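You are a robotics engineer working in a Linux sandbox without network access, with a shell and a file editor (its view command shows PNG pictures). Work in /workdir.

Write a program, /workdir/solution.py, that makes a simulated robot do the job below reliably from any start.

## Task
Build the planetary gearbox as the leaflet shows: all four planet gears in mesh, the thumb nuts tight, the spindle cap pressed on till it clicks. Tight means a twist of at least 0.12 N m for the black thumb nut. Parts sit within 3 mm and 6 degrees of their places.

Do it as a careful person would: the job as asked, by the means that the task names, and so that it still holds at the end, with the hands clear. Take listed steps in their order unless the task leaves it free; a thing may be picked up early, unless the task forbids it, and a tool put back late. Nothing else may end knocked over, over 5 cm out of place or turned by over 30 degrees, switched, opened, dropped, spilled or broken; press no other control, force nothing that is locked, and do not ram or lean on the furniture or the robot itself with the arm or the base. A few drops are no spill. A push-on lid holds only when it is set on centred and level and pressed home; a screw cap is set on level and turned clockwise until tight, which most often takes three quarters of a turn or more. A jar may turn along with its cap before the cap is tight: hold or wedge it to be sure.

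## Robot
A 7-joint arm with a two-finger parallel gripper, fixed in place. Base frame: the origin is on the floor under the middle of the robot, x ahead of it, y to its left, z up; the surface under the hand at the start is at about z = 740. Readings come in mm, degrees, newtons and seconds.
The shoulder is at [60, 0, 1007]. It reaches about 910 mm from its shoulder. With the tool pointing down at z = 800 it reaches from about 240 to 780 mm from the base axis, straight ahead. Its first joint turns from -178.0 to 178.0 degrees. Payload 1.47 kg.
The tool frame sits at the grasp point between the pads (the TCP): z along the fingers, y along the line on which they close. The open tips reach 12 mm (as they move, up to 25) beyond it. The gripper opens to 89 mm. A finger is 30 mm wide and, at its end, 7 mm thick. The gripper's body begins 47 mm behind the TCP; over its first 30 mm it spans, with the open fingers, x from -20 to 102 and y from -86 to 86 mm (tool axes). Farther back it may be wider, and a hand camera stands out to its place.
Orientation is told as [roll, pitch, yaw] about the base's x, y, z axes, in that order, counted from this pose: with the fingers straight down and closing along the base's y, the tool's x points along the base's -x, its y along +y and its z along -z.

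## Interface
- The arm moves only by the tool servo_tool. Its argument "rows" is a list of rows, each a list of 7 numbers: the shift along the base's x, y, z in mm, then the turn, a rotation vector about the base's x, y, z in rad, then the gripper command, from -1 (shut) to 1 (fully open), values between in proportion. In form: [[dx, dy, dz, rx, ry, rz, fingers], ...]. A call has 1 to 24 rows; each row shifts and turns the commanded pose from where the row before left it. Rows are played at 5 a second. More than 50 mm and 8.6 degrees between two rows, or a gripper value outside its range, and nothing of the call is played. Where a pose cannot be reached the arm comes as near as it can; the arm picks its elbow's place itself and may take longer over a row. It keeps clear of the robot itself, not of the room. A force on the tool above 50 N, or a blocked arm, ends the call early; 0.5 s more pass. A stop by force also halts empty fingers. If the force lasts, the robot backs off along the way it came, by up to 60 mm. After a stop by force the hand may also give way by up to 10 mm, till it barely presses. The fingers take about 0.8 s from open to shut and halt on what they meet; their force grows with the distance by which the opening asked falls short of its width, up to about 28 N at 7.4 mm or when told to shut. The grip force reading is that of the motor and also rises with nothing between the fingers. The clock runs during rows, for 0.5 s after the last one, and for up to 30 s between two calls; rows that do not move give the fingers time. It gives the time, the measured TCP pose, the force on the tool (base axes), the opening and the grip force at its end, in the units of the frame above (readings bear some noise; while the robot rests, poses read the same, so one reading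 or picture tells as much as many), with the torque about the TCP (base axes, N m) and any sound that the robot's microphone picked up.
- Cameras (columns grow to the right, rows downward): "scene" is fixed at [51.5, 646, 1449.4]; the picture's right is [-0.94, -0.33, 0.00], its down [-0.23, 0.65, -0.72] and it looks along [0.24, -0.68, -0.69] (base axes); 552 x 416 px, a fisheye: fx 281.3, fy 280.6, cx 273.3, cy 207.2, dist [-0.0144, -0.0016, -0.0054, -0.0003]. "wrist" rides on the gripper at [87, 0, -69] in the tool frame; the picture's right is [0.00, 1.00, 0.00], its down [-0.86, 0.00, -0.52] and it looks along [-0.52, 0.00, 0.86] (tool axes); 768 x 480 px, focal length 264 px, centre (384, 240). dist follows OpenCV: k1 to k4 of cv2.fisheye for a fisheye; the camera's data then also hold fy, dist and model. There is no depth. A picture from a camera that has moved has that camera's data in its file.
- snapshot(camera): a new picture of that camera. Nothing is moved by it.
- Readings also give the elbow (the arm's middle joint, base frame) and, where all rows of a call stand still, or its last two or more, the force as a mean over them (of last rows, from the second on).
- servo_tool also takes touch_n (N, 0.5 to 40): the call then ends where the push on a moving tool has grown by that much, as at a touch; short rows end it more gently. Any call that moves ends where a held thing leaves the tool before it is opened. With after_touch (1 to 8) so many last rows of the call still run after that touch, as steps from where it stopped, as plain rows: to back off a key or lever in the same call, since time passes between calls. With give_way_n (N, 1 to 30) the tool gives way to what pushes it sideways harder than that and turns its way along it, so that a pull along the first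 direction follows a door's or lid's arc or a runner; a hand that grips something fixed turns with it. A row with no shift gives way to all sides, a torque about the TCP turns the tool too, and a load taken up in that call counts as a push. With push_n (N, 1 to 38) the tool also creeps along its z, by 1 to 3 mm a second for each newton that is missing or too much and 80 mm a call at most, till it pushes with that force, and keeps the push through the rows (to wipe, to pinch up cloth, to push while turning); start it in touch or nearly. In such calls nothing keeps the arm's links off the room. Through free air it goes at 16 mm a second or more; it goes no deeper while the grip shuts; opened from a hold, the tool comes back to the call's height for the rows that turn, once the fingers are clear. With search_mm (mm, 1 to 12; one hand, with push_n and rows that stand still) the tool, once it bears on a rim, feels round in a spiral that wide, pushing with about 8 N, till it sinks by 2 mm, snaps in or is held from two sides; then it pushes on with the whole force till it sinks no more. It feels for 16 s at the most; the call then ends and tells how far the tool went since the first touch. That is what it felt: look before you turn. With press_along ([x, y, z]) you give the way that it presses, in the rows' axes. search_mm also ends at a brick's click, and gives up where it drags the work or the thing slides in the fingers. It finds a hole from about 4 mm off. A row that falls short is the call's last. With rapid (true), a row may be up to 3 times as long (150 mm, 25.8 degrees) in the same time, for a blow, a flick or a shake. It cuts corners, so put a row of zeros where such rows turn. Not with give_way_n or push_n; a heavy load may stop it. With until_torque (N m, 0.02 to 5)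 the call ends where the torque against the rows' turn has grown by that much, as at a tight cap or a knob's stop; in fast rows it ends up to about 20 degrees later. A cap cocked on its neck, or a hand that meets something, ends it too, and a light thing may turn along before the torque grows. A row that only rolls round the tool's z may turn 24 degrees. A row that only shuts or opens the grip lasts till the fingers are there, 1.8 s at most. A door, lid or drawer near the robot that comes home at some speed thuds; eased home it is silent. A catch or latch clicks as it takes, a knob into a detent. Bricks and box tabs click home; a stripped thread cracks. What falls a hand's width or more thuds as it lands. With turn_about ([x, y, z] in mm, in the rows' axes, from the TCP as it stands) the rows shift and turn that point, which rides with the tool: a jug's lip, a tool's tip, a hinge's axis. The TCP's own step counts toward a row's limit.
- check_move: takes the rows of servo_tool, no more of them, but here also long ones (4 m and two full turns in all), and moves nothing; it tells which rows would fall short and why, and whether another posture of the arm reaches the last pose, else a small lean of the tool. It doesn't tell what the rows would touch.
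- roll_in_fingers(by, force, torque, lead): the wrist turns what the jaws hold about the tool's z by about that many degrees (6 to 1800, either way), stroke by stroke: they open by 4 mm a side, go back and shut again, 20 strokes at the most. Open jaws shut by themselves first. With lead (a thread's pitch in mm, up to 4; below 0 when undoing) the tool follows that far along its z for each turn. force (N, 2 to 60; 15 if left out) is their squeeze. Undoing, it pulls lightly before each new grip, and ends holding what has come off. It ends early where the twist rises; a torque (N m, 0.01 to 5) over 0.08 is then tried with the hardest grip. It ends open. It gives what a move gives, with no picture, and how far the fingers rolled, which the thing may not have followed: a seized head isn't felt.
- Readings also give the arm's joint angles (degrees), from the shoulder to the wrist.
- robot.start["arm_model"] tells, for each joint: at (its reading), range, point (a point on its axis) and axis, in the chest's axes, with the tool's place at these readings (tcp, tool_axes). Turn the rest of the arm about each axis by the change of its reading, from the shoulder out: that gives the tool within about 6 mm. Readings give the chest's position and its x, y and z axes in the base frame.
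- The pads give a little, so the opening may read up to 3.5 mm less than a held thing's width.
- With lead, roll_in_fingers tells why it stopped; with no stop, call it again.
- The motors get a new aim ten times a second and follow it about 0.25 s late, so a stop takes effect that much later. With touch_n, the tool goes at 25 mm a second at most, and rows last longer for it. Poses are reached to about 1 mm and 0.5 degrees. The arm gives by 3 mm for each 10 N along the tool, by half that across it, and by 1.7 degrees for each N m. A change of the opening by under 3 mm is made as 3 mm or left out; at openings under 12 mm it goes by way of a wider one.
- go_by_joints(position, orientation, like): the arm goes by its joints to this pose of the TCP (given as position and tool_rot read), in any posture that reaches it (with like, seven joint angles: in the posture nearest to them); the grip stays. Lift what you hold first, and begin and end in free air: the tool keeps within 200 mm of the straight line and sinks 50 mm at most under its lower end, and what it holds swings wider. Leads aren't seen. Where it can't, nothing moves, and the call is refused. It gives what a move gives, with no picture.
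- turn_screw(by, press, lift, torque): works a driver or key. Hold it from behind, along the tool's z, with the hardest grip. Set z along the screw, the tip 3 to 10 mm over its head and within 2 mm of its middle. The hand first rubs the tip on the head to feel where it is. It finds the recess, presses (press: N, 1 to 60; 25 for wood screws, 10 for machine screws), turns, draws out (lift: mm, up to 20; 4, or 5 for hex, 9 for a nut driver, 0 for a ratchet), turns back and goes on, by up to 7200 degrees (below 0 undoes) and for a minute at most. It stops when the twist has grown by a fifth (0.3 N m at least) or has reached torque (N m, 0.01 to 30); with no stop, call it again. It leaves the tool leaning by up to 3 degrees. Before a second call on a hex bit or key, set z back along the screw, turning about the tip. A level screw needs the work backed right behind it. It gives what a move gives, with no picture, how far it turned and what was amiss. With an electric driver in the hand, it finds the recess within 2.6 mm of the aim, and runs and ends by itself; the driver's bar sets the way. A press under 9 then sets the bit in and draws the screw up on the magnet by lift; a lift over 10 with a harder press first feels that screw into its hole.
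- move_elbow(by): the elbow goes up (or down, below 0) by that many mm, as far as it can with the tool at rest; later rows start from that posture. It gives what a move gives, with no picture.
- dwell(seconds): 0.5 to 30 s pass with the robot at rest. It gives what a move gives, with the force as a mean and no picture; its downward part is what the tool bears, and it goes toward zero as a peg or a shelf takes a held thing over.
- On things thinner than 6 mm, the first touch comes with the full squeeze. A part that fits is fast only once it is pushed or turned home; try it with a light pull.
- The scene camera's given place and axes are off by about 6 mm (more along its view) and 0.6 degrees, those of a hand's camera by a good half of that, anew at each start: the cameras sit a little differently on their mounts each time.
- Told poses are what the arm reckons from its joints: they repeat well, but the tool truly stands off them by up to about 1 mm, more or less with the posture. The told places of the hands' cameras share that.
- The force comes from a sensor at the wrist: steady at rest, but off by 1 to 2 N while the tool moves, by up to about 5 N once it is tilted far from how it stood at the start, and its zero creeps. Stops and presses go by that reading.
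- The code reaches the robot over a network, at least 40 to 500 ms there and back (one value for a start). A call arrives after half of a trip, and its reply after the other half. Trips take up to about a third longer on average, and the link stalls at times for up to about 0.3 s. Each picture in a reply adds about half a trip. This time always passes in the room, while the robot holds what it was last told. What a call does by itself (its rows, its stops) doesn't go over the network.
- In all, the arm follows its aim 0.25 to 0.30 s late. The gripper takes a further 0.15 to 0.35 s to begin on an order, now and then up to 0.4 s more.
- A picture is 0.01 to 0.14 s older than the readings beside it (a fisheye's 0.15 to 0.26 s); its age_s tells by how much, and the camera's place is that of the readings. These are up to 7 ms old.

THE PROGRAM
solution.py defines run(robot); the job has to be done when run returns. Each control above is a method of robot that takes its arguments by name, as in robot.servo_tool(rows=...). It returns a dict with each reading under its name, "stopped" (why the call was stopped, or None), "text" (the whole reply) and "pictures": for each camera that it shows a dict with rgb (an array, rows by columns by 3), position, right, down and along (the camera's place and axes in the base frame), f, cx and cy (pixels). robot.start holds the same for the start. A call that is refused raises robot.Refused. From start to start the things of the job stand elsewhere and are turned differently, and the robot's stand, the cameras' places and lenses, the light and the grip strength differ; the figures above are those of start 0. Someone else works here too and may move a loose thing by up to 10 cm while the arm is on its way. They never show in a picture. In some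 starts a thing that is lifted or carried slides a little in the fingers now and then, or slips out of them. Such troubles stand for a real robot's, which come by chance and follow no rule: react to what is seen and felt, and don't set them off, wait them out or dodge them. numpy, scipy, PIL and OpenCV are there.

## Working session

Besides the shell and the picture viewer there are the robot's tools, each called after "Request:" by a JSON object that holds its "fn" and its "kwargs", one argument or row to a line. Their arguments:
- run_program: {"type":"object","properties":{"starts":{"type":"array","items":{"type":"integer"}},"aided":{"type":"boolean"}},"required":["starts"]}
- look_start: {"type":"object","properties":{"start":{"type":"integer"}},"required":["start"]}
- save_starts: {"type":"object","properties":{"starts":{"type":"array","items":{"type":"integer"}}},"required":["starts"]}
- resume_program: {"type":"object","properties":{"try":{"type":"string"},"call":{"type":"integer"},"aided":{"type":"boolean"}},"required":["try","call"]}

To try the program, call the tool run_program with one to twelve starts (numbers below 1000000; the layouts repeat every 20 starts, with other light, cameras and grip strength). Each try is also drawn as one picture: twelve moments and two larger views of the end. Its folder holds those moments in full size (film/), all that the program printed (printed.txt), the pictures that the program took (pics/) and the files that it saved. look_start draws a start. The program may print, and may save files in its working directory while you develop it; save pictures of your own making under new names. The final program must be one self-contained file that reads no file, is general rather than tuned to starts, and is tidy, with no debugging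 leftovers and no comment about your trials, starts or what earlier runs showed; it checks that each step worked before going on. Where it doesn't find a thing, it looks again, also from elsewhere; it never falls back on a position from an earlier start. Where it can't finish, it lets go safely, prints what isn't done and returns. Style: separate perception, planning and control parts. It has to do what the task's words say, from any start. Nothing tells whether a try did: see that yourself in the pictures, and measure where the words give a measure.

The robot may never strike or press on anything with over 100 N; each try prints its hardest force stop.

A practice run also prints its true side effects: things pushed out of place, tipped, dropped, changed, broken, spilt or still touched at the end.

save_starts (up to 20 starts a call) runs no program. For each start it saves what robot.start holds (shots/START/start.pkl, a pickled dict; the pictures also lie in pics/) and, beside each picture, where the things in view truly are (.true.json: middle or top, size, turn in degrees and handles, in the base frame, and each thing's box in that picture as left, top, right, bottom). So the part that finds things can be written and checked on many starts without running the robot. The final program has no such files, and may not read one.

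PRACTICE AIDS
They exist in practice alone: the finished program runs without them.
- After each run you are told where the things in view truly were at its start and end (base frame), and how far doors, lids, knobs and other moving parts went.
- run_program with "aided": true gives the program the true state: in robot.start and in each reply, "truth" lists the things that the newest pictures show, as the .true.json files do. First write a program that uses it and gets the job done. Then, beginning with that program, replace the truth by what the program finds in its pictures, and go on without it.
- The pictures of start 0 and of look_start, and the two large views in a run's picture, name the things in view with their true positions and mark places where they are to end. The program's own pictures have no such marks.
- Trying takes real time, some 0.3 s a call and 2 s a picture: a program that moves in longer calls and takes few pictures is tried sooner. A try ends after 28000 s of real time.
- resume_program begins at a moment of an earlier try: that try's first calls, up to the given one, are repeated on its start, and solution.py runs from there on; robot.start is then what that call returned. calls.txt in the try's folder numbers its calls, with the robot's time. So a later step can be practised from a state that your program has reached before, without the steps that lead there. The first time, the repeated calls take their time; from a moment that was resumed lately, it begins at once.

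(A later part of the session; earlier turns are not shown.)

View /workdir/tmp/a.png

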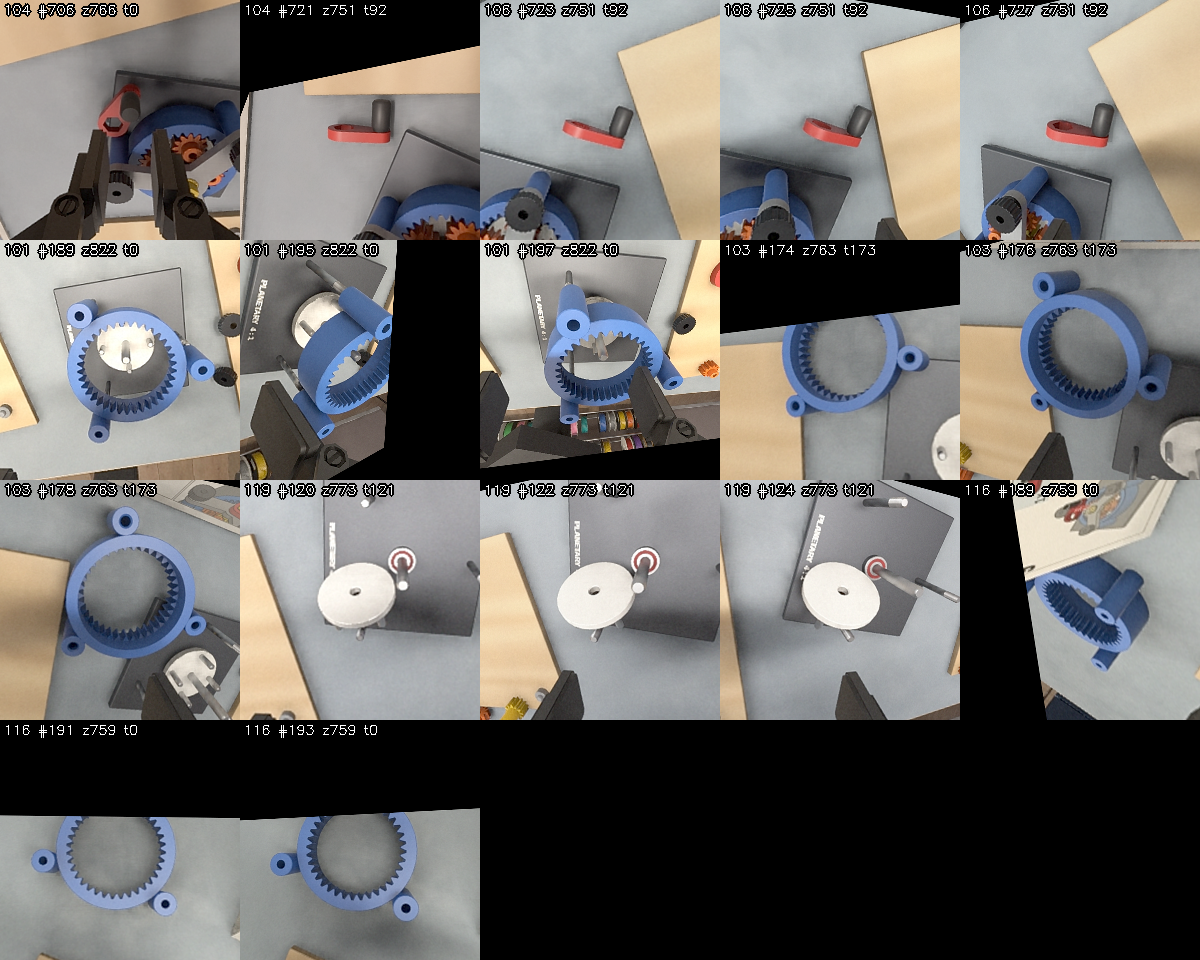

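```bash
cd /workdir && wc -l src/*.py && cat src/00_head.py src/10_solids.py src/15_parts.py src/20_things.py
```

```text
  112 src/00_head.py
  181 src/10_solids.py
   40 src/15_parts.py
   78 src/20_things.py
  161 src/30_fit.py
  187 src/40_detect.py
  121 src/45_locate.py
  459 src/50_plan.py
  152 src/60_arm.py
  163 src/70_scout.py
  389 src/80_job.py
 2043 total
"""Builds the planetary gearbox of the leaflet with one arm and its wrist camera.

The file has five parts: geometry and models of the parts, perception, planning,
control of the arm, and the job itself.  Lengths are in mm, angles in degrees.
"""
from functools import cached_property, reduce
from itertools import product

import cv2
import numpy as np
from scipy import ndimage
from scipy.spatial.transform import Rotation

cv2.setNumThreads(1)

UP = np.array([0.0, 0.0, 1.0])
TABLE_Z = 740.0
BOARD_Z = TABLE_Z + 9.0


# =============================================================================
# Geometry
# =============================================================================

def unit(v):
    v = np.asarray(v, float)
    return v / np.maximum(np.linalg.norm(v, axis=-1, keepdims=True), 1e-9)


def wrap(angle, period=360.0):
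    return (angle + period / 2) % period - period / 2


def heading(v):
    return np.degrees(np.arctan2(v[1], v[0]))


def towards(angle):
    """The level unit vector with this heading."""
    return np.array([np.cos(np.radians(angle)), np.sin(np.radians(angle)), 0.0])


def turn(axis, angle):
    return Rotation.from_rotvec(unit(axis) * np.radians(angle)).as_matrix()


def turn_vector(matrix):
    return Rotation.from_matrix(matrix).as_rotvec()


def angle_between(a, b):
    return np.degrees(np.arccos(np.clip(unit(a) @ unit(b), -1, 1)))


def swing(a, b):
    """The smallest rotation that takes direction a to direction b."""
    axis = np.cross(a, b)
    if np.linalg.norm(axis) < 1e-9:
        axis = np.cross(a, [0.6, 0.8, 0.0] if abs(a[2]) > 0.5 else UP)
    return turn(axis, angle_between(a, b))


class Pose:
    """A rigid transform: rotation R, then shift p."""

    def __init__(self, p=(0, 0, 0), R=None):
        self.p = np.array(p, float)
        self.R = np.eye(3) if R is None else np.array(R, float)

    @staticmethod
    def level(p, yaw=0.0):
        return Pose(p, turn(UP, yaw))

    def __matmul__(self, other):
        return Pose(self.R @ other.p + self.p, self.R @ other.R)

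    def __call__(self, points):
        return np.asarray(points, float) @ self.R.T + self.p

    def inverse(self):
        return Pose(-self.R.T @ self.p, self.R.T)

    def shifted(self, shift):
        return Pose(self.p + shift, self.R)

    def turned(self, rotation, about=None):
        about = self.p if about is None else about
        return Pose(about + rotation @ (self.p - about), rotation @ self.R)

    def nudged(self, step):
        """This pose after a step of three shifts and a rotation vector."""
        return Pose(self.p + step[:3], Rotation.from_rotvec(step[3:]).as_matrix() @ self.R)

    def step_to(self, other):
        return np.r_[other.p - self.p, turn_vector(other.R @ self.R.T)]

    def gap_to(self, other):
        step = self.step_to(other)
        return np.linalg.norm(step[:3]), np.degrees(np.linalg.norm(step[3:]))

    @property
    def axis(self):
        return self.R[:, 2]

    @property
    def tilt(self):
        return angle_between(self.axis, UP)

    @property
    def yaw(self):
        return heading((swing(self.axis, UP) @ self.R)[:, 0])


def circle(radius, centre=(0, 0), count=48):
    angles = np.arange(count) * 2 * np.pi / count
    return np.array(centre, float)[:2] + radius * np.c_[np.cos(angles), np.sin(angles)]


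def rectangle(width, depth):
    return np.array([[1, -1], [1, 1], [-1, 1], [-1, -1]]) * [width / 2, depth / 2]


def toothed(count, flank, phase=0.0):
    """Outline with `count` teeth; `flank` lists (radius, half width) from root to tip."""
    radii, halves = np.array(flank, float).T
    offsets = np.arcsin(halves / radii)
    angles = np.radians(phase + np.arange(count) * 360 / count)[:, None] + np.r_[-offsets, offsets[::-1]]
    radii = np.r_[radii, radii[::-1]]
    return np.stack([radii * np.cos(angles), radii * np.sin(angles)], -1).reshape(-1, 2)


def outside(polygon, points):
    """How far each point lies outside a convex polygon (negative inside)."""
    normals = unit(np.roll(polygon, -1, 0) - polygon)[:, ::-1] * [1, -1]
    normals *= np.sign(np.sum(normals * (polygon - polygon.mean(0)), 1, keepdims=True))
    return np.max(np.sum((np.asarray(points)[..., None, :2] - polygon) * normals, -1), -1)


def outline_depth(outline, points):
    """How far each 2D point lies inside a polygon (negative outside)."""
    low = outline.min(0) - 3
    size = np.ceil((outline.max(0) + 3 - low) * 8).astype(int)
    mask = np.zeros(size[::-1], np.uint8)
    cv2.fillPoly(mask, [np.round((outline - low) * 8 * 16).astype(np.int32)], 1, shift=4)
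    depth = (cv2.distanceTransform(mask, cv2.DIST_L2, 5) - cv2.distanceTransform(1 - mask, cv2.DIST_L2, 5)) / 8
    cells = (points - low) * 8
    return ndimage.map_coordinates(depth, [cells[:, 1], cells[:, 0]], order=1, mode="nearest") - 0.06


def outline_edges(outline, z, spacing):
    """Evenly spread points and tangents along a closed outline at height z."""
    sides = np.roll(outline, -1, 0) - outline
    ends = np.cumsum(np.linalg.norm(sides, axis=1))
    count = max(12, int(ends[-1] / spacing))
    along = (np.arange(count) + 0.5) * ends[-1] / count
    side = np.searchsorted(ends, along)
    tangents = unit(sides[side])
    points = outline[side] + sides[side] - tangents * (ends[side] - along)[:, None]
    return np.c_[points, np.full(count, z)], np.c_[tangents, np.zeros(count)]


class Prism:
    """A polygon drawn out along z; only a ribbed one shows more than its upper rim clearly."""

    def __init__(self, outline, z0, z1, ribbed=True):
        self.outline, self.z0, self.z1, self.ribbed = np.array(outline, float), z0, z1, ribbed
        self.corners = np.vstack([np.c_[self.outline, np.full(len(self.outline), z)] for z in (z0, z1)])

    def depth(self, xy, z):
        return np.minimum(outline_depth(self.outline, xy)[:, None], np.minimum(z - self.z0, self.z1 - z))

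    def edges(self, spacing):
        found = [outline_edges(self.outline, z, spacing) for z in (self.z0, self.z1)]
        if not self.ribbed:
            return found[1:]
        sides = unit(np.roll(self.outline, -1, 0) - self.outline)
        sharp = self.outline[np.sum(sides * np.roll(sides, 1, 0), 1) < 0.7]
        heights = np.arange(self.z0 + spacing, self.z1 - spacing / 2, 2 * spacing)
        points = np.array([[*corner, z] for corner in sharp for z in heights]).reshape(-1, 3)
        return found + [(points, np.tile(UP, (len(points), 1)))]

    def limbs(self, eye, spacing):
        return []


class Round:
    """A body of revolution; `profile` lists (radius, z) from bottom to top."""

    def __init__(self, profile, centre=(0, 0)):
        self.radii, self.heights = np.array(profile, float).T
        self.centre = np.array(centre, float)[:2]
        self.corners = np.vstack([np.c_[circle(r, self.centre, 24), np.full(24, z)] for r, z in profile])

    def depth(self, xy, z):
        radial = np.interp(z, self.heights, self.radii) - np.linalg.norm(xy - self.centre, axis=1)[:, None]
        return np.minimum(radial, np.minimum(z - self.heights[0], self.heights[-1] - z))

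    def edges(self, spacing):
        return [outline_edges(circle(r, self.centre, 96), z, spacing) for r, z in zip(self.radii, self.heights)]

    def limbs(self, eye, spacing):
        """The lines along which the straight wall turns away from an eye."""
        offset = eye[:2] - self.centre
        found = []
        for r, r1, z0, z1 in zip(self.radii, self.radii[1:], self.heights, self.heights[1:]):
            if r == r1 and np.linalg.norm(offset) > 1.5 * r:
                half = np.degrees(np.arccos(r / np.linalg.norm(offset)))
                points = np.array([[*(self.centre + r * towards(heading(offset) + side)[:2]), z]
                                   for side in (-half, half) for z in np.arange(z0 + spacing / 2, z1, spacing)])
                found.append((points.reshape(-1, 3), np.tile(UP, (len(points), 1))))
        return found


def rod(radius, z0, z1, centre=(0, 0), tip=None):
    """A cylinder; tip = (radius, length) tapers its upper end."""
    top = [(radius, z1)] if tip is None else [(radius, z1 - tip[1]), (tip[0], z1)]
    return Round([(radius, z0)] + top, centre)


class Shape:
    """Solids less holes, with the edges that a camera can see on them; marks add edges of colour."""

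    CELL = 0.5

    def __init__(self, solids, holes=(), spacing=1.0, marks=()):
        self.solids, self.holes, self.spacing, self.marks = list(solids), list(holes), spacing, list(marks)
        self.corners = np.vstack([solid.corners for solid in self.solids])
        self.low, self.high = self.corners.min(0), self.corners.max(0)
        self.height = self.high[2]
        self.radius = np.linalg.norm(self.corners[:, :2], axis=1).max()

    @cached_property
    def depths(self):
        """Depth under the surface on a grid, in tenths of a mm."""
        x, y, z = (np.arange(a - 1, b + 1.4, self.CELL, dtype=np.float32) for a, b in zip(self.low, self.high))
        grid = np.full((len(x), len(y), len(z)), -20, np.int8)
        for sign, pieces in ((1, self.solids), (-1, self.holes)):
            for piece in pieces:
                low, high = piece.corners.min(0) - 1.5, piece.corners.max(0) + 1.5
                box = tuple(slice(*np.searchsorted(v, [a, b])) for v, a, b in zip((x, y, z), low, high))
                xy = np.stack(np.meshgrid(x[box[0]], y[box[1]], indexing="ij"), -1)
                depth = piece.depth(xy.reshape(-1, 2), z[box[2]] if sign > 0 else piece.corners[:, 2].mean(keepdims=True))
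                depth = np.clip(depth * 10, -20, 20).round().astype(np.int8)
                depth = depth.reshape(*xy.shape[:2], -1)
                grid[box] = np.maximum(grid[box], depth) if sign > 0 else np.minimum(grid[box], -depth)
        return grid

    @cached_property
    def skin(self):
        """Points spread over the surface, about 2.5 mm apart."""
        points = np.argwhere((self.depths >= -1) & (self.depths <= 4)) * self.CELL + self.low - 1
        points = points[np.argsort(-np.linalg.norm(points - [0, 0, self.height / 2], axis=1))]
        return points[np.unique((points // 2.5).astype(int) @ [1, 1000, 1000000], return_index=True)[1]]

    def depth_at(self, points):
        cells = (points.reshape(-1, 3) - (self.low - 1)) / self.CELL
        depth = ndimage.map_coordinates(self.depths, cells.T, np.float32, order=1, cval=-20)
        return depth.reshape(points.shape[:-1]) / 10

    @cached_property
    def creases(self):
        """Points and tangents of the sharp edges, without those buried in a solid or in a flat face."""
        found = [edge for piece in self.solids + self.holes for edge in piece.edges(self.spacing)]
        points, tangents = (np.vstack(column) for column in zip(*found))
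        across = unit(np.cross(tangents, UP) + np.cross(tangents, [1e-3, 0, 0]))
        ring = circle(0.9, count=24)
        probes = (points[:, None] + ring[:, :1] * across[:, None] + ring[:, 1:] * np.cross(tangents, across)[:, None])
        filled = (self.depth_at(probes) > -0.02).mean(1)
        keep = (np.abs(self.depth_at(points)) < 0.35) & (filled > 0.04) & (filled < 0.9) & (np.abs(filled - 0.52) > 0.06)
        marked = [edge for mark in self.marks for edge in mark.edges(self.spacing)]
        return tuple(np.vstack(column) for column in zip((points[keep], tangents[keep]), *marked))

    def edges(self, eye):
        limbs = [limb for solid in self.solids for limb in solid.limbs(eye, self.spacing)]
        return (np.vstack(column) for column in zip(self.creases, *limbs))

    def hides(self, points, eye, margin=0.2):
        """Whether the way from each point to the eye leads through this shape."""
        rays = unit(eye - points)
        with np.errstate(divide="ignore", invalid="ignore"):
            bounds = np.stack([(self.low - margin - points) / rays, (self.high + margin - points) / rays])
        near = np.maximum(np.nanmax(bounds.min(0), 1), 0)
        far = np.nanmin(bounds.max(0), 1)
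        hidden = np.zeros(len(points), bool)
        crossing = np.flatnonzero(far > near)
        if len(crossing):
            lengths = (far - near)[crossing]
            steps = near[crossing, None] + lengths[:, None] * np.linspace(0, 1, int(lengths.max() / 0.8) + 2)
            cells = (points[crossing, None] + steps[..., None] * rays[crossing, None] - (self.low - 1)) / self.CELL
            cells = np.clip(cells + 0.5, 0, np.array(self.depths.shape) - 1).astype(np.intp)
            hidden[crossing] = (self.depths[cells[..., 0], cells[..., 1], cells[..., 2]] > 10 * margin).any(1)
        return hidden


# =============================================================================
# The parts, each with its origin in the middle of its underside
# =============================================================================

LEAFLET_WIDTH, LEAFLET_DEPTH, LEAFLET_HEIGHT = 420.0, 193.0, 265.0
STUDS = [54.5 * towards(a) for a in (90, 210, 330)]
PINS = [24.0 * towards(a) for a in (0, 90, 180, 270)]
GEAR = toothed(12, [(9.6, 1.35), (11.3, 1.5), (12.7, 1.15), (14.0, 0.4)])
RING_BORE = toothed(36, [(34.9, 2.6), (36.7, 1.55), (38.7, 0.65)], phase=5)


def bracket_arm(stud):
    along, across = unit(stud[:2]), unit([-stud[1], stud[0]])
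    end = [stud[:2] + 9.6 * (np.sin(a) * along - np.cos(a) * across) for a in np.linspace(0, np.pi, 13)]
    return np.array([-9.6 * across, *end, 9.6 * across])


def hull(*outlines):
    return cv2.convexHull(np.vstack(outlines).astype(np.float32))[:, 0].astype(float)


SHAPES = {
    "base": Shape([Prism(rectangle(132, 132), 0, 9), rod(4, 8, 76, tip=(2.8, 2.5))]
                  + [rod(2.9, 8, 62.4, stud, tip=(2.05, 2)) for stud in STUDS], spacing=2.0),
    "bearing": Shape([rod(10.8, 0, 7)], [rod(4.1, 0, 7)], spacing=0.8, marks=[rod(6.3, 0, 7), rod(9, 0, 7)]),
    "carrier": Shape([rod(30, 0, 6)] + [rod(3, 5, 24.2, pin, tip=(1.9, 2.2)) for pin in PINS], [rod(4.2, 0, 6)]),
    "ring": Shape([rod(46.5, 0, 26.8)] + [rod(8.5, 0, 38.6, stud) for stud in STUDS],
                  [Prism(RING_BORE, 0, 26.8, ribbed=False)] + [rod(3.3, 0, 38.6, stud) for stud in STUDS], spacing=1.5),
    "sun": Shape([Prism(GEAR, 0, 14), rod(9, 13, 33.8), Prism(circle(8.35, count=6), 33, 42)], [rod(4.4, 0, 42)],
                 spacing=0.8),
    "planet": Shape([Prism(GEAR, 0, 13.7), rod(6.9, 13, 22.7)], [rod(3.2, 0, 22.7)], spacing=0.8),
    "bracket": Shape([rod(17, 0, 7.5)] + [Prism(bracket_arm(stud), 0, 7.5) for stud in STUDS],
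                     [rod(9.7, 0, 7.5)] + [rod(3.6, 0, 7.5, stud) for stud in STUDS], spacing=1.5),
    "nut": Shape([rod(6.5, 0, 6), rod(12.15, 5.5, 14)], [rod(3.35, 0, 14)], spacing=0.8),
    "crank": Shape([Prism(hull(circle(13), circle(8, (30, 0))), 0, 8), rod(7.5, 7, 32, (30, 0), tip=(6, 2))],
                   [Prism(circle(8.9, count=6), 0, 8)]),
    "cap": Shape([rod(8.95, 0, 15, tip=(7.1, 2.3))], [rod(4, 0, 9)], spacing=0.8),
}



PERIOD = {"base": 360, "carrier": 90, "ring": 120, "sun": 60, "planet": 30, "bracket": 120, "crank": 360,
          "bearing": 0, "nut": 0, "cap": 0}  # the turn after which a part looks the same; 0 if it is round


class Thing:
    """A part at a pose, with how well the pictures bore that pose out (0 to 1)."""

    def __init__(self, kind, pose, support=0.0):
        self.kind, self.shape, self.pose, self.support = kind, SHAPES[kind], pose, support

    def at(self, pose):
        return Thing(self.kind, pose, self.support)

    @property
    def middle(self):
        return self.pose([0, 0, self.shape.height / 2])

    @property
    def foot(self):
        return self.pose(self.shape.corners)[:, 2].min()

    @cached_property
    def skin(self):
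        return self.pose(self.shape.skin)

    def hides(self, points, eye):
        local = self.pose.inverse()
        return self.shape.hides(local(points), local(eye))


# =============================================================================
# The hand, as boxes (low corner, high corner) in the tool's frame
# =============================================================================

FULL_OPENING = 89.0
PALM = np.array([[(-20, -56, -80), (20, 56, -47)], [(-38, -55, -150), (38, 55, -77)],
                 [(-62, -25, -130), (0, 25, -85)], [(-48, -48, -270), (48, 48, -150)]], float)
CAMERA_HOUSING = np.array([[(62, -35, -100), (105, 35, -56)], [(0, -25, -150), (80, 25, -82)]], float)
FINGER = np.array([[(-15, 0, -40), (15, 7, 0)], [(-10, 0, -40), (10, 15, -17)],
                   [(-15, 2, -50), (15, 29, -40)], [(-18, 2, -95), (18, 42, -50)]], float)
BOX_CORNERS = np.array([[x, y, z] for x in (0, 1) for y in (0, 1) for z in (0, 1)])


def tip_depth(opening):
    """How far the fingertips reach beyond the TCP; they swing on links of 55 mm."""
    return np.sqrt(55.0 ** 2 - (opening / 2 - 8.94) ** 2) - 29.84


def finger_boxes(opening):
    left = FINGER + [0, opening / 2, tip_depth(opening)]
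    return np.vstack([left, np.sort(left * [1, -1, 1], axis=1)])


def hand_boxes(opening):
    return np.vstack([finger_boxes(opening), PALM, CAMERA_HOUSING])


def box_corners(boxes):
    return boxes[:, :1] + BOX_CORNERS * (boxes[:, 1:] - boxes[:, :1])


def box_points(boxes):
    """Points that fill the boxes, at most 12 mm apart."""
    grids = (np.meshgrid(*(np.linspace(low, high, int((high - low) / 12) + 2) for low, high in box.T)) for box in boxes)
    return np.vstack([np.stack(grid, -1).reshape(-1, 3) for grid in grids])


def box_distance(boxes, points):
    """The distance from each point to the nearest box (negative inside)."""
    beyond = np.abs(points[:, None] - boxes.mean(1)) - (boxes[:, 1] - boxes[:, 0]) / 2
    return (np.linalg.norm(np.maximum(beyond, 0), axis=2) + np.minimum(beyond.max(2), 0)).min(1)


def tool_down(camera_heading):
    """The tool's axes when it points straight down with its camera on that side."""
    return np.c_[towards(camera_heading), towards(camera_heading - 90), -UP]
```

```bash
cd /workdir && cat src/30_fit.py src/45_locate.py
```

```text
# =============================================================================
# Perception: fitting the models to the edges in pictures
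# =============================================================================

def camera_pose(picture):
    axes = np.c_[picture["right"], picture["down"], picture["along"]]
    return Pose(picture["position"], Rotation.from_matrix(axes).as_matrix())


class Mount:
    """Where the camera sits on the tool: as the robot tells it, and as the pictures show it."""

    def __init__(self):
        self.pairs = []
        self.told, self.bias, self.error = Pose(), np.zeros(3), Pose()

    def learn(self, tool, camera):
        """Splits the told places of the camera into a part that rides with the tool and a fixed one."""
        self.pairs.append((tool, camera))
        matrix = np.vstack([np.c_[t.R, np.eye(3)] for t, _ in self.pairs] + [np.c_[np.zeros((3, 3)), 0.3 * np.eye(3)]])
        shifts = np.concatenate([c.p - t.p for t, c in self.pairs] + [np.zeros(3)])
        place, self.bias = np.split(np.linalg.lstsq(matrix, shifts, rcond=None)[0], 2)
        self.told = Pose(place, Rotation.from_matrix([t.R.T @ c.R for t, c in self.pairs]).mean().as_matrix())


class View:
    """A picture of the wrist camera."""

    def __init__(self, picture, mount, opening):
        self.rgb = np.asarray(picture["rgb"])
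        self.focal, self.centre = picture["f"], np.array([picture["cx"], picture["cy"]]) - 0.5
        self.size = np.array(self.rgb.shape[1::-1])
        self.told, self.mount, self.opening = camera_pose(picture), mount, opening

    @property
    def camera(self):
        return self.told.shifted(-self.mount.bias) @ self.mount.error

    @property
    def tool(self):
        return self.told.shifted(-self.mount.bias) @ self.mount.told.inverse()

    @cached_property
    def smooth(self):
        return cv2.GaussianBlur(self.rgb.astype(np.float32), (0, 0), 0.5)

    @cached_property
    def unmasked(self):
        """1 where the hand does not cover the picture."""
        mask = np.ones(self.rgb.shape[:2], np.float32)
        boxes = np.vstack([finger_boxes(self.opening), PALM[:1]]) + [[-1], [1]]
        for corners in self.pixels(self.tool(box_corners(boxes))):
            cv2.fillConvexPoly(mask, hull(np.clip(corners, -5000, 5000)).astype(np.int32), 0)
        return mask

    def pixels(self, points):
        local = self.camera.inverse()(points)
        return local[..., :2] / np.maximum(local[..., 2:], 1.0) * self.focal + self.centre

    def shows(self, points, margin=0.7):
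        """Whether each point lies in the picture and clear of the hand."""
        pixels = self.pixels(points)
        inside = np.all((pixels > 4) & (pixels < self.size - 5), axis=1)
        local = self.tool.inverse()
        eye, boxes = local(self.camera.p), np.vstack([finger_boxes(self.opening), PALM[:1]])
        with np.errstate(divide="ignore", invalid="ignore"):
            bounds = (boxes + [[-margin], [margin]] - eye) / (local(points) - eye)[:, None, None]
        enter, leave = bounds.min(2).max(2), bounds.max(2).min(2)
        return inside & ~np.any((enter < leave) & (enter < 1) & (leave > 0), axis=1)

    def edge_peaks(self, pixels, normals, reach):
        """Places and strengths of the colour steps along a short line through each pixel."""
        steps = np.arange(-reach - 1, reach + 1.01, 0.5)
        line = pixels[:, None] + steps[:, None] * normals[:, None]
        sideways = normals[:, None, ::-1] * [-0.7, 0.7]
        profile = sum(cv2.remap(self.smooth, (line + k * sideways).astype(np.float32), None, cv2.INTER_CUBIC,
                                borderMode=cv2.BORDER_REPLICATE) for k in (-1, 0, 1)) / 3
        slope = np.linalg.norm(profile[:, 2:] - profile[:, :-2], axis=2)
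        before, here, after = slope[:, :-2], slope[:, 1:-1], slope[:, 2:]
        peak = (here > before) & (here >= after)
        offsets = steps[2:-2] + 0.25 * (before - after) / np.minimum(before - 2 * here + after, -1e-6)
        return np.where(peak, offsets, 0), np.where(peak, here ** 2 / (here ** 2 + 8.0 ** 2), 0)


# The rounds of a fit: how far to seek edges and the narrowing tolerances, in pixels.
LOOSE_FIT = ((20, (12, 10, 8)), (14, (8, 6, 5)))
WIDE_FIT = ((10, (6, 5, 4, 3)), (8, (4, 3, 2)), (5, (3, 2, 1.5)), (4, (2, 1.5, 1)), (3, (1, 0.7, 0.6)))
NEAR_FIT = WIDE_FIT[2:]

# Spreads of what is known beforehand: three shifts and three turns.
ROUGH = (10, 10, 1.5, 0.4, 0.4, 15)
STANDING = (4, 4, 0.3, 0.2, 0.2, 15)
LYING = (2, 2, 0.7, 0.9, 0.9, 0.9)
ANYHOW = (4, 4, 4, 15, 15, 15)
SETTLED = (2, 2, 0.3, 0.2, 0.2, 3)
TURNING = (0.5, 0.5, 0.7, 0.2, 0.2, 6)
SEATED = (0.7, 0.7, 2, 1.5, 1.5, 6)
IN_HAND = (1, 0.3, 1.5, 0.7, 4, 3)  # along the tool's axes
FIRM = (0.3, 0.3, 0.3, 0.3, 0.5, 1)
MOUNT_SPREAD = (3, 3, 3, 0.4, 0.4, 0.4)


def information(spread, axes=np.eye(3)):
    weights = 1 / np.r_[spread[:3], np.radians(spread[3:])] ** 2
    frame = np.kron(np.eye(2), axes)
    return frame @ np.diag(weights) @ frame.T


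def edge_evidence(view, thing, others, reach):
    """For each visible edge point: the steps nearby, and how it moves with the thing, its size and the mount."""
    camera = view.camera
    points, tangents = thing.shape.edges(thing.pose.inverse()(camera.p))
    points, tangents = thing.pose(points), tangents @ thing.pose.R.T
    keep = view.shows(points)
    for blocker in [thing, *others]:
        if keep.any():
            keep[keep] = ~blocker.hides(points[keep], camera.p)
    pixels = view.pixels(points)
    course = view.pixels(points + 0.1 * tangents) - pixels
    local = camera.inverse()(points)
    keep &= np.linalg.norm(course, axis=1) * local[:, 2] > 0.025 * view.focal
    if not keep.any():
        return None
    points, local, normals = points[keep], local[keep], unit(course[keep])[:, ::-1] * [-1, 1]
    gain = view.focal / local[:, 2:] * np.c_[normals, -np.sum(normals * local[:, :2], 1) / local[:, 2]]
    pull = gain @ camera.R.T
    swell = np.sum(pull * (points - thing.middle), 1) / thing.shape.radius
    jacobian = np.c_[pull, np.cross(points - thing.pose.p, pull), swell, -gain, -np.cross(local, gain)]
    density = np.minimum(1, thing.shape.spacing * view.focal / local[:, 2] / 1.5)
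    return (*view.edge_peaks(pixels[keep], normals, reach), jacobian, density)


def fit(views, thing, spread, others=(), rounds=WIDE_FIT, prior=None, axes=np.eye(3), calibrate=False):
    """The thing, moved so that its edges meet those in the views; others may hide some of them.

    `spread` tells how far it may stray from `prior` along `axes`.  With `calibrate` the mount is fitted too.
    """
    prior, mount = prior or thing.pose, views[0].mount
    known = np.zeros((13, 13))
    known[:6, :6], known[6, 6] = information(spread, axes), 1 / 0.12 ** 2
    known[7:, 7:] = information(MOUNT_SPREAD) * (1 if calibrate else 1e9)
    for reach, tolerances in rounds:
        found = [e for e in (edge_evidence(view, thing, others, reach) for view in views) if e is not None]
        if not found:
            return Thing(thing.kind, thing.pose)
        offsets, strengths, jacobian, density = (np.concatenate(column) for column in zip(*found))
        wanted = np.r_[thing.pose.step_to(prior), 0, mount.error.step_to(Pose()) * calibrate]
        step = np.zeros(13)
        for tolerance in tolerances:
            likely = strengths * np.exp(-0.5 * ((offsets - (jacobian @ step)[:, None]) / tolerance) ** 2)
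            total = np.maximum(likely.sum(1), 1e-9)
            trust = (likely * strengths).sum(1) / (total + 0.15)
            weighted = jacobian.T * (trust * density / (2 * tolerance ** 2))
            step = np.linalg.solve(known + weighted @ jacobian,
                                   known @ wanted + weighted @ ((likely * offsets).sum(1) / total))
        thing = Thing(thing.kind, thing.pose.nudged(step[:6]), trust @ density / (density.sum() + 5))
        if calibrate:
            mount.error = mount.error @ Pose().nudged(step[7:])
    return thing


class Cutout:
    """The signs for and against a paint around a spot, redrawn as a view would show them head-on."""

    def __init__(self, view, spot, reach, cell, paint, tint, others):
        self.eye, self.half = view.camera.p, int(reach / cell)
        self.axes = swing(view.camera.axis, spot - self.eye) @ view.camera.R
        self.focal = np.linalg.norm(spot - self.eye) / cell
        steps = np.arange(-self.half, self.half + 1) * cell
        pixels = view.pixels(spot + np.stack(np.meshgrid(steps, steps), -1) @ self.axes[:, :2].T).astype(np.float32)
        seen = cv2.remap(view.unmasked, pixels, None, cv2.INTER_NEAREST)
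        for thing in others:
            seen *= 1 - blot(self.pixels(thing.skin), seen.shape, int(4.5 / cell) | 1)
        self.signs = ((2 * paint_share(colours_at(view, pixels, tint), paint) - 1) * seen).astype(np.float32)

    def pixels(self, points):
        local = (points - self.eye) @ self.axes
        return local[..., :2] / np.maximum(local[..., 2:], 1) * self.focal + self.half


def attitudes(kind):
    """Ways in which a part may lie, close enough together for one of them to match its outline."""
    tumbles = SHAPES[kind].radius < 20
    yaws = range(0, {"ring": 120, "bracket": 120, "crank": 360}.get(kind, 1), 8)
    for tilt in (0, 15, 30, 45, 60, 75, 90, 105, 125, 150, 180) if tumbles else (0, 13):
        count = int((20 if tumbles else 25) * np.sin(np.radians(tilt))) + 1
        for side in np.arange(count) * 360 / count:
            yield from (turn(towards(side), tilt) @ turn(UP, yaw) for yaw in yaws)


def outline_matches(views, kind, spot, others, tint, highest_foot):
    """(share of the outline that is filled, pose) for the ways a part may lie near a spot, the best first."""
    shape = SHAPES[kind]
    centre = painted_points(kind).mean(0)
    points = painted_points(kind) - centre
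    extent = np.linalg.norm(points, axis=1).max()
    cell = max(0.9, extent / 22)
    middle = np.r_[spot[:2], (TABLE_Z + highest_foot) / 2 + centre[2]]
    heights = np.arange(TABLE_Z, highest_foot + extent + 2, 2.0)
    steps = np.arange(-24, 24.1, 1.5)
    places = np.stack(np.meshgrid(heights, middle[0] + steps, middle[1] + steps, indexing="ij"), -1)[..., [1, 2, 0]]
    cutouts = [Cutout(view, middle, extent + 45, cell, PAINT[kind], tint, lookalikes(kind, others))
               for view in views]
    lookups = [np.clip(np.round(cut.pixels(places)).astype(int), 0, 2 * cut.half) for cut in cutouts]
    half, matches = int(1.2 * extent / cell) + 2, []
    for rotation in attitudes(kind):
        feet = heights + ((shape.corners - centre) @ rotation[2]).min()
        levels = np.flatnonzero((feet > TABLE_Z - 2) & (feet < highest_foot + 2))
        score, area = 0, 0
        for cut, lookup in zip(cutouts, lookups):
            stencil = blot(cut.pixels(middle + points @ rotation.T) - cut.half + half, (2 * half + 1,) * 2, 3)
            score += cv2.filter2D(cut.signs, -1, stencil)[lookup[levels, ..., 1], lookup[levels, ..., 0]]
            area += stencil.sum()
        best = np.unravel_index(score.argmax(), score.shape)
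        matches.append((score[best], score[best] / area, Pose(places[levels][best] - rotation @ centre, rotation)))
    return [match[1:] for match in sorted(matches, key=lambda match: -match[0])]


def best_of(things):
    return max(things, key=lambda thing: thing.support)


def best_turned(views, thing, spread, others, rounds=NEAR_FIT):
    """The best fit among the turns of a part about its axis that its outline does not tell apart."""
    yaws = {"base": range(0, 360, 90), "carrier": range(0, 90, 11), "sun": range(0, 60, 10), "planet": (0, 10, 20)}
    starts = [thing.at(thing.pose @ Pose.level((0, 0, 0), yaw)) for yaw in yaws.get(thing.kind, (0,))]
    return best_of(fit(views, start, spread, others, rounds) for start in starts)


def flattened(thing, height):
    """A part set level at a height, with its middle kept over the same spot."""
    return thing.at(Pose.level([*thing.middle[:2], height], thing.pose.yaw))


def stood_level(thing):
    """A part set level, on the table, a board or the bearing's pedestal if it is about that high."""
    foot = thing.middle[2] - thing.shape.height / 2
    floors = [TABLE_Z, BOARD_Z] + [BOARD_Z + 7] * (thing.kind == "bearing")
    floor = min(floors, key=lambda height: abs(height - foot))
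    return flattened(thing, floor if abs(floor - foot) < 4 else foot)


def right_way_round(views, thing, others):
    """The fit of a small part or that of the part turned over, which has much the same outline."""
    overturned = thing.at(thing.pose @ Pose(thing.shape.height * UP, turn([1, 0, 0], 180)))
    other = best_turned(views, fit(views, overturned, ANYHOW, others, WIDE_FIT[1:4]), ANYHOW, others)
    return max(thing, other, key=lambda found: found.support - 0.07 * found.pose.tilt / 180)


def locate_base(views, spot, others):
    """The base near a spot; its edges tell it from its shadow better than its colour does."""
    starts = [Thing("base", Pose.level([*spot[:2], TABLE_Z], yaw)) for yaw in range(0, 90, 10)]
    found = best_of(fit(views, start, ROUGH, others, LOOSE_FIT + WIDE_FIT[:3]) for start in starts)
    starts = [found] + [found.at(found.pose.shifted(7 * towards(side))) for side in range(0, 360, 60)]
    found = best_of(fit(views, start, ROUGH, others) for start in starts)
    return best_turned(views, found, STANDING, others, WIDE_FIT[1:])


def locate(views, kind, spot, others, tint, highest_foot):
    """The part of this kind that lies near a spot, in whatever way; None if the views do not bear one out."""
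    if kind == "base":
        return locate_base(views, spot, others)
    matches = [match for match in outline_matches(views, kind, spot, others, tint, highest_foot) if match[0] > -0.4]
    if not matches:
        return None
    tried, best = [], Thing(kind, Pose())
    for _, pose in matches:
        if len(tried) >= (3 if best.support > 0.62 else 24):
            break
        if all(angle_between(pose.axis, axis) > 12 for axis in tried):
            tried.append(pose.axis)
            found = fit(views, Thing(kind, pose), ANYHOW, others, WIDE_FIT[1:4])
            if found.support > best.support - 0.1:
                best = best_of([best, best_turned(views, found, ANYHOW, others)])
    level = [Thing(kind, pose) for _, pose in matches if pose.tilt < 1][:1] + [best] * int(best.pose.tilt < 20)
    for start in level:
        found = best_turned(views, fit(views, stood_level(start), STANDING, others, WIDE_FIT[1:4]), STANDING, others)
        if found.support > best.support - 0.05 * (best.pose.tilt > 1):
            best = found
    return right_way_round(views, best, others) if best.shape.radius < 20 else best
```

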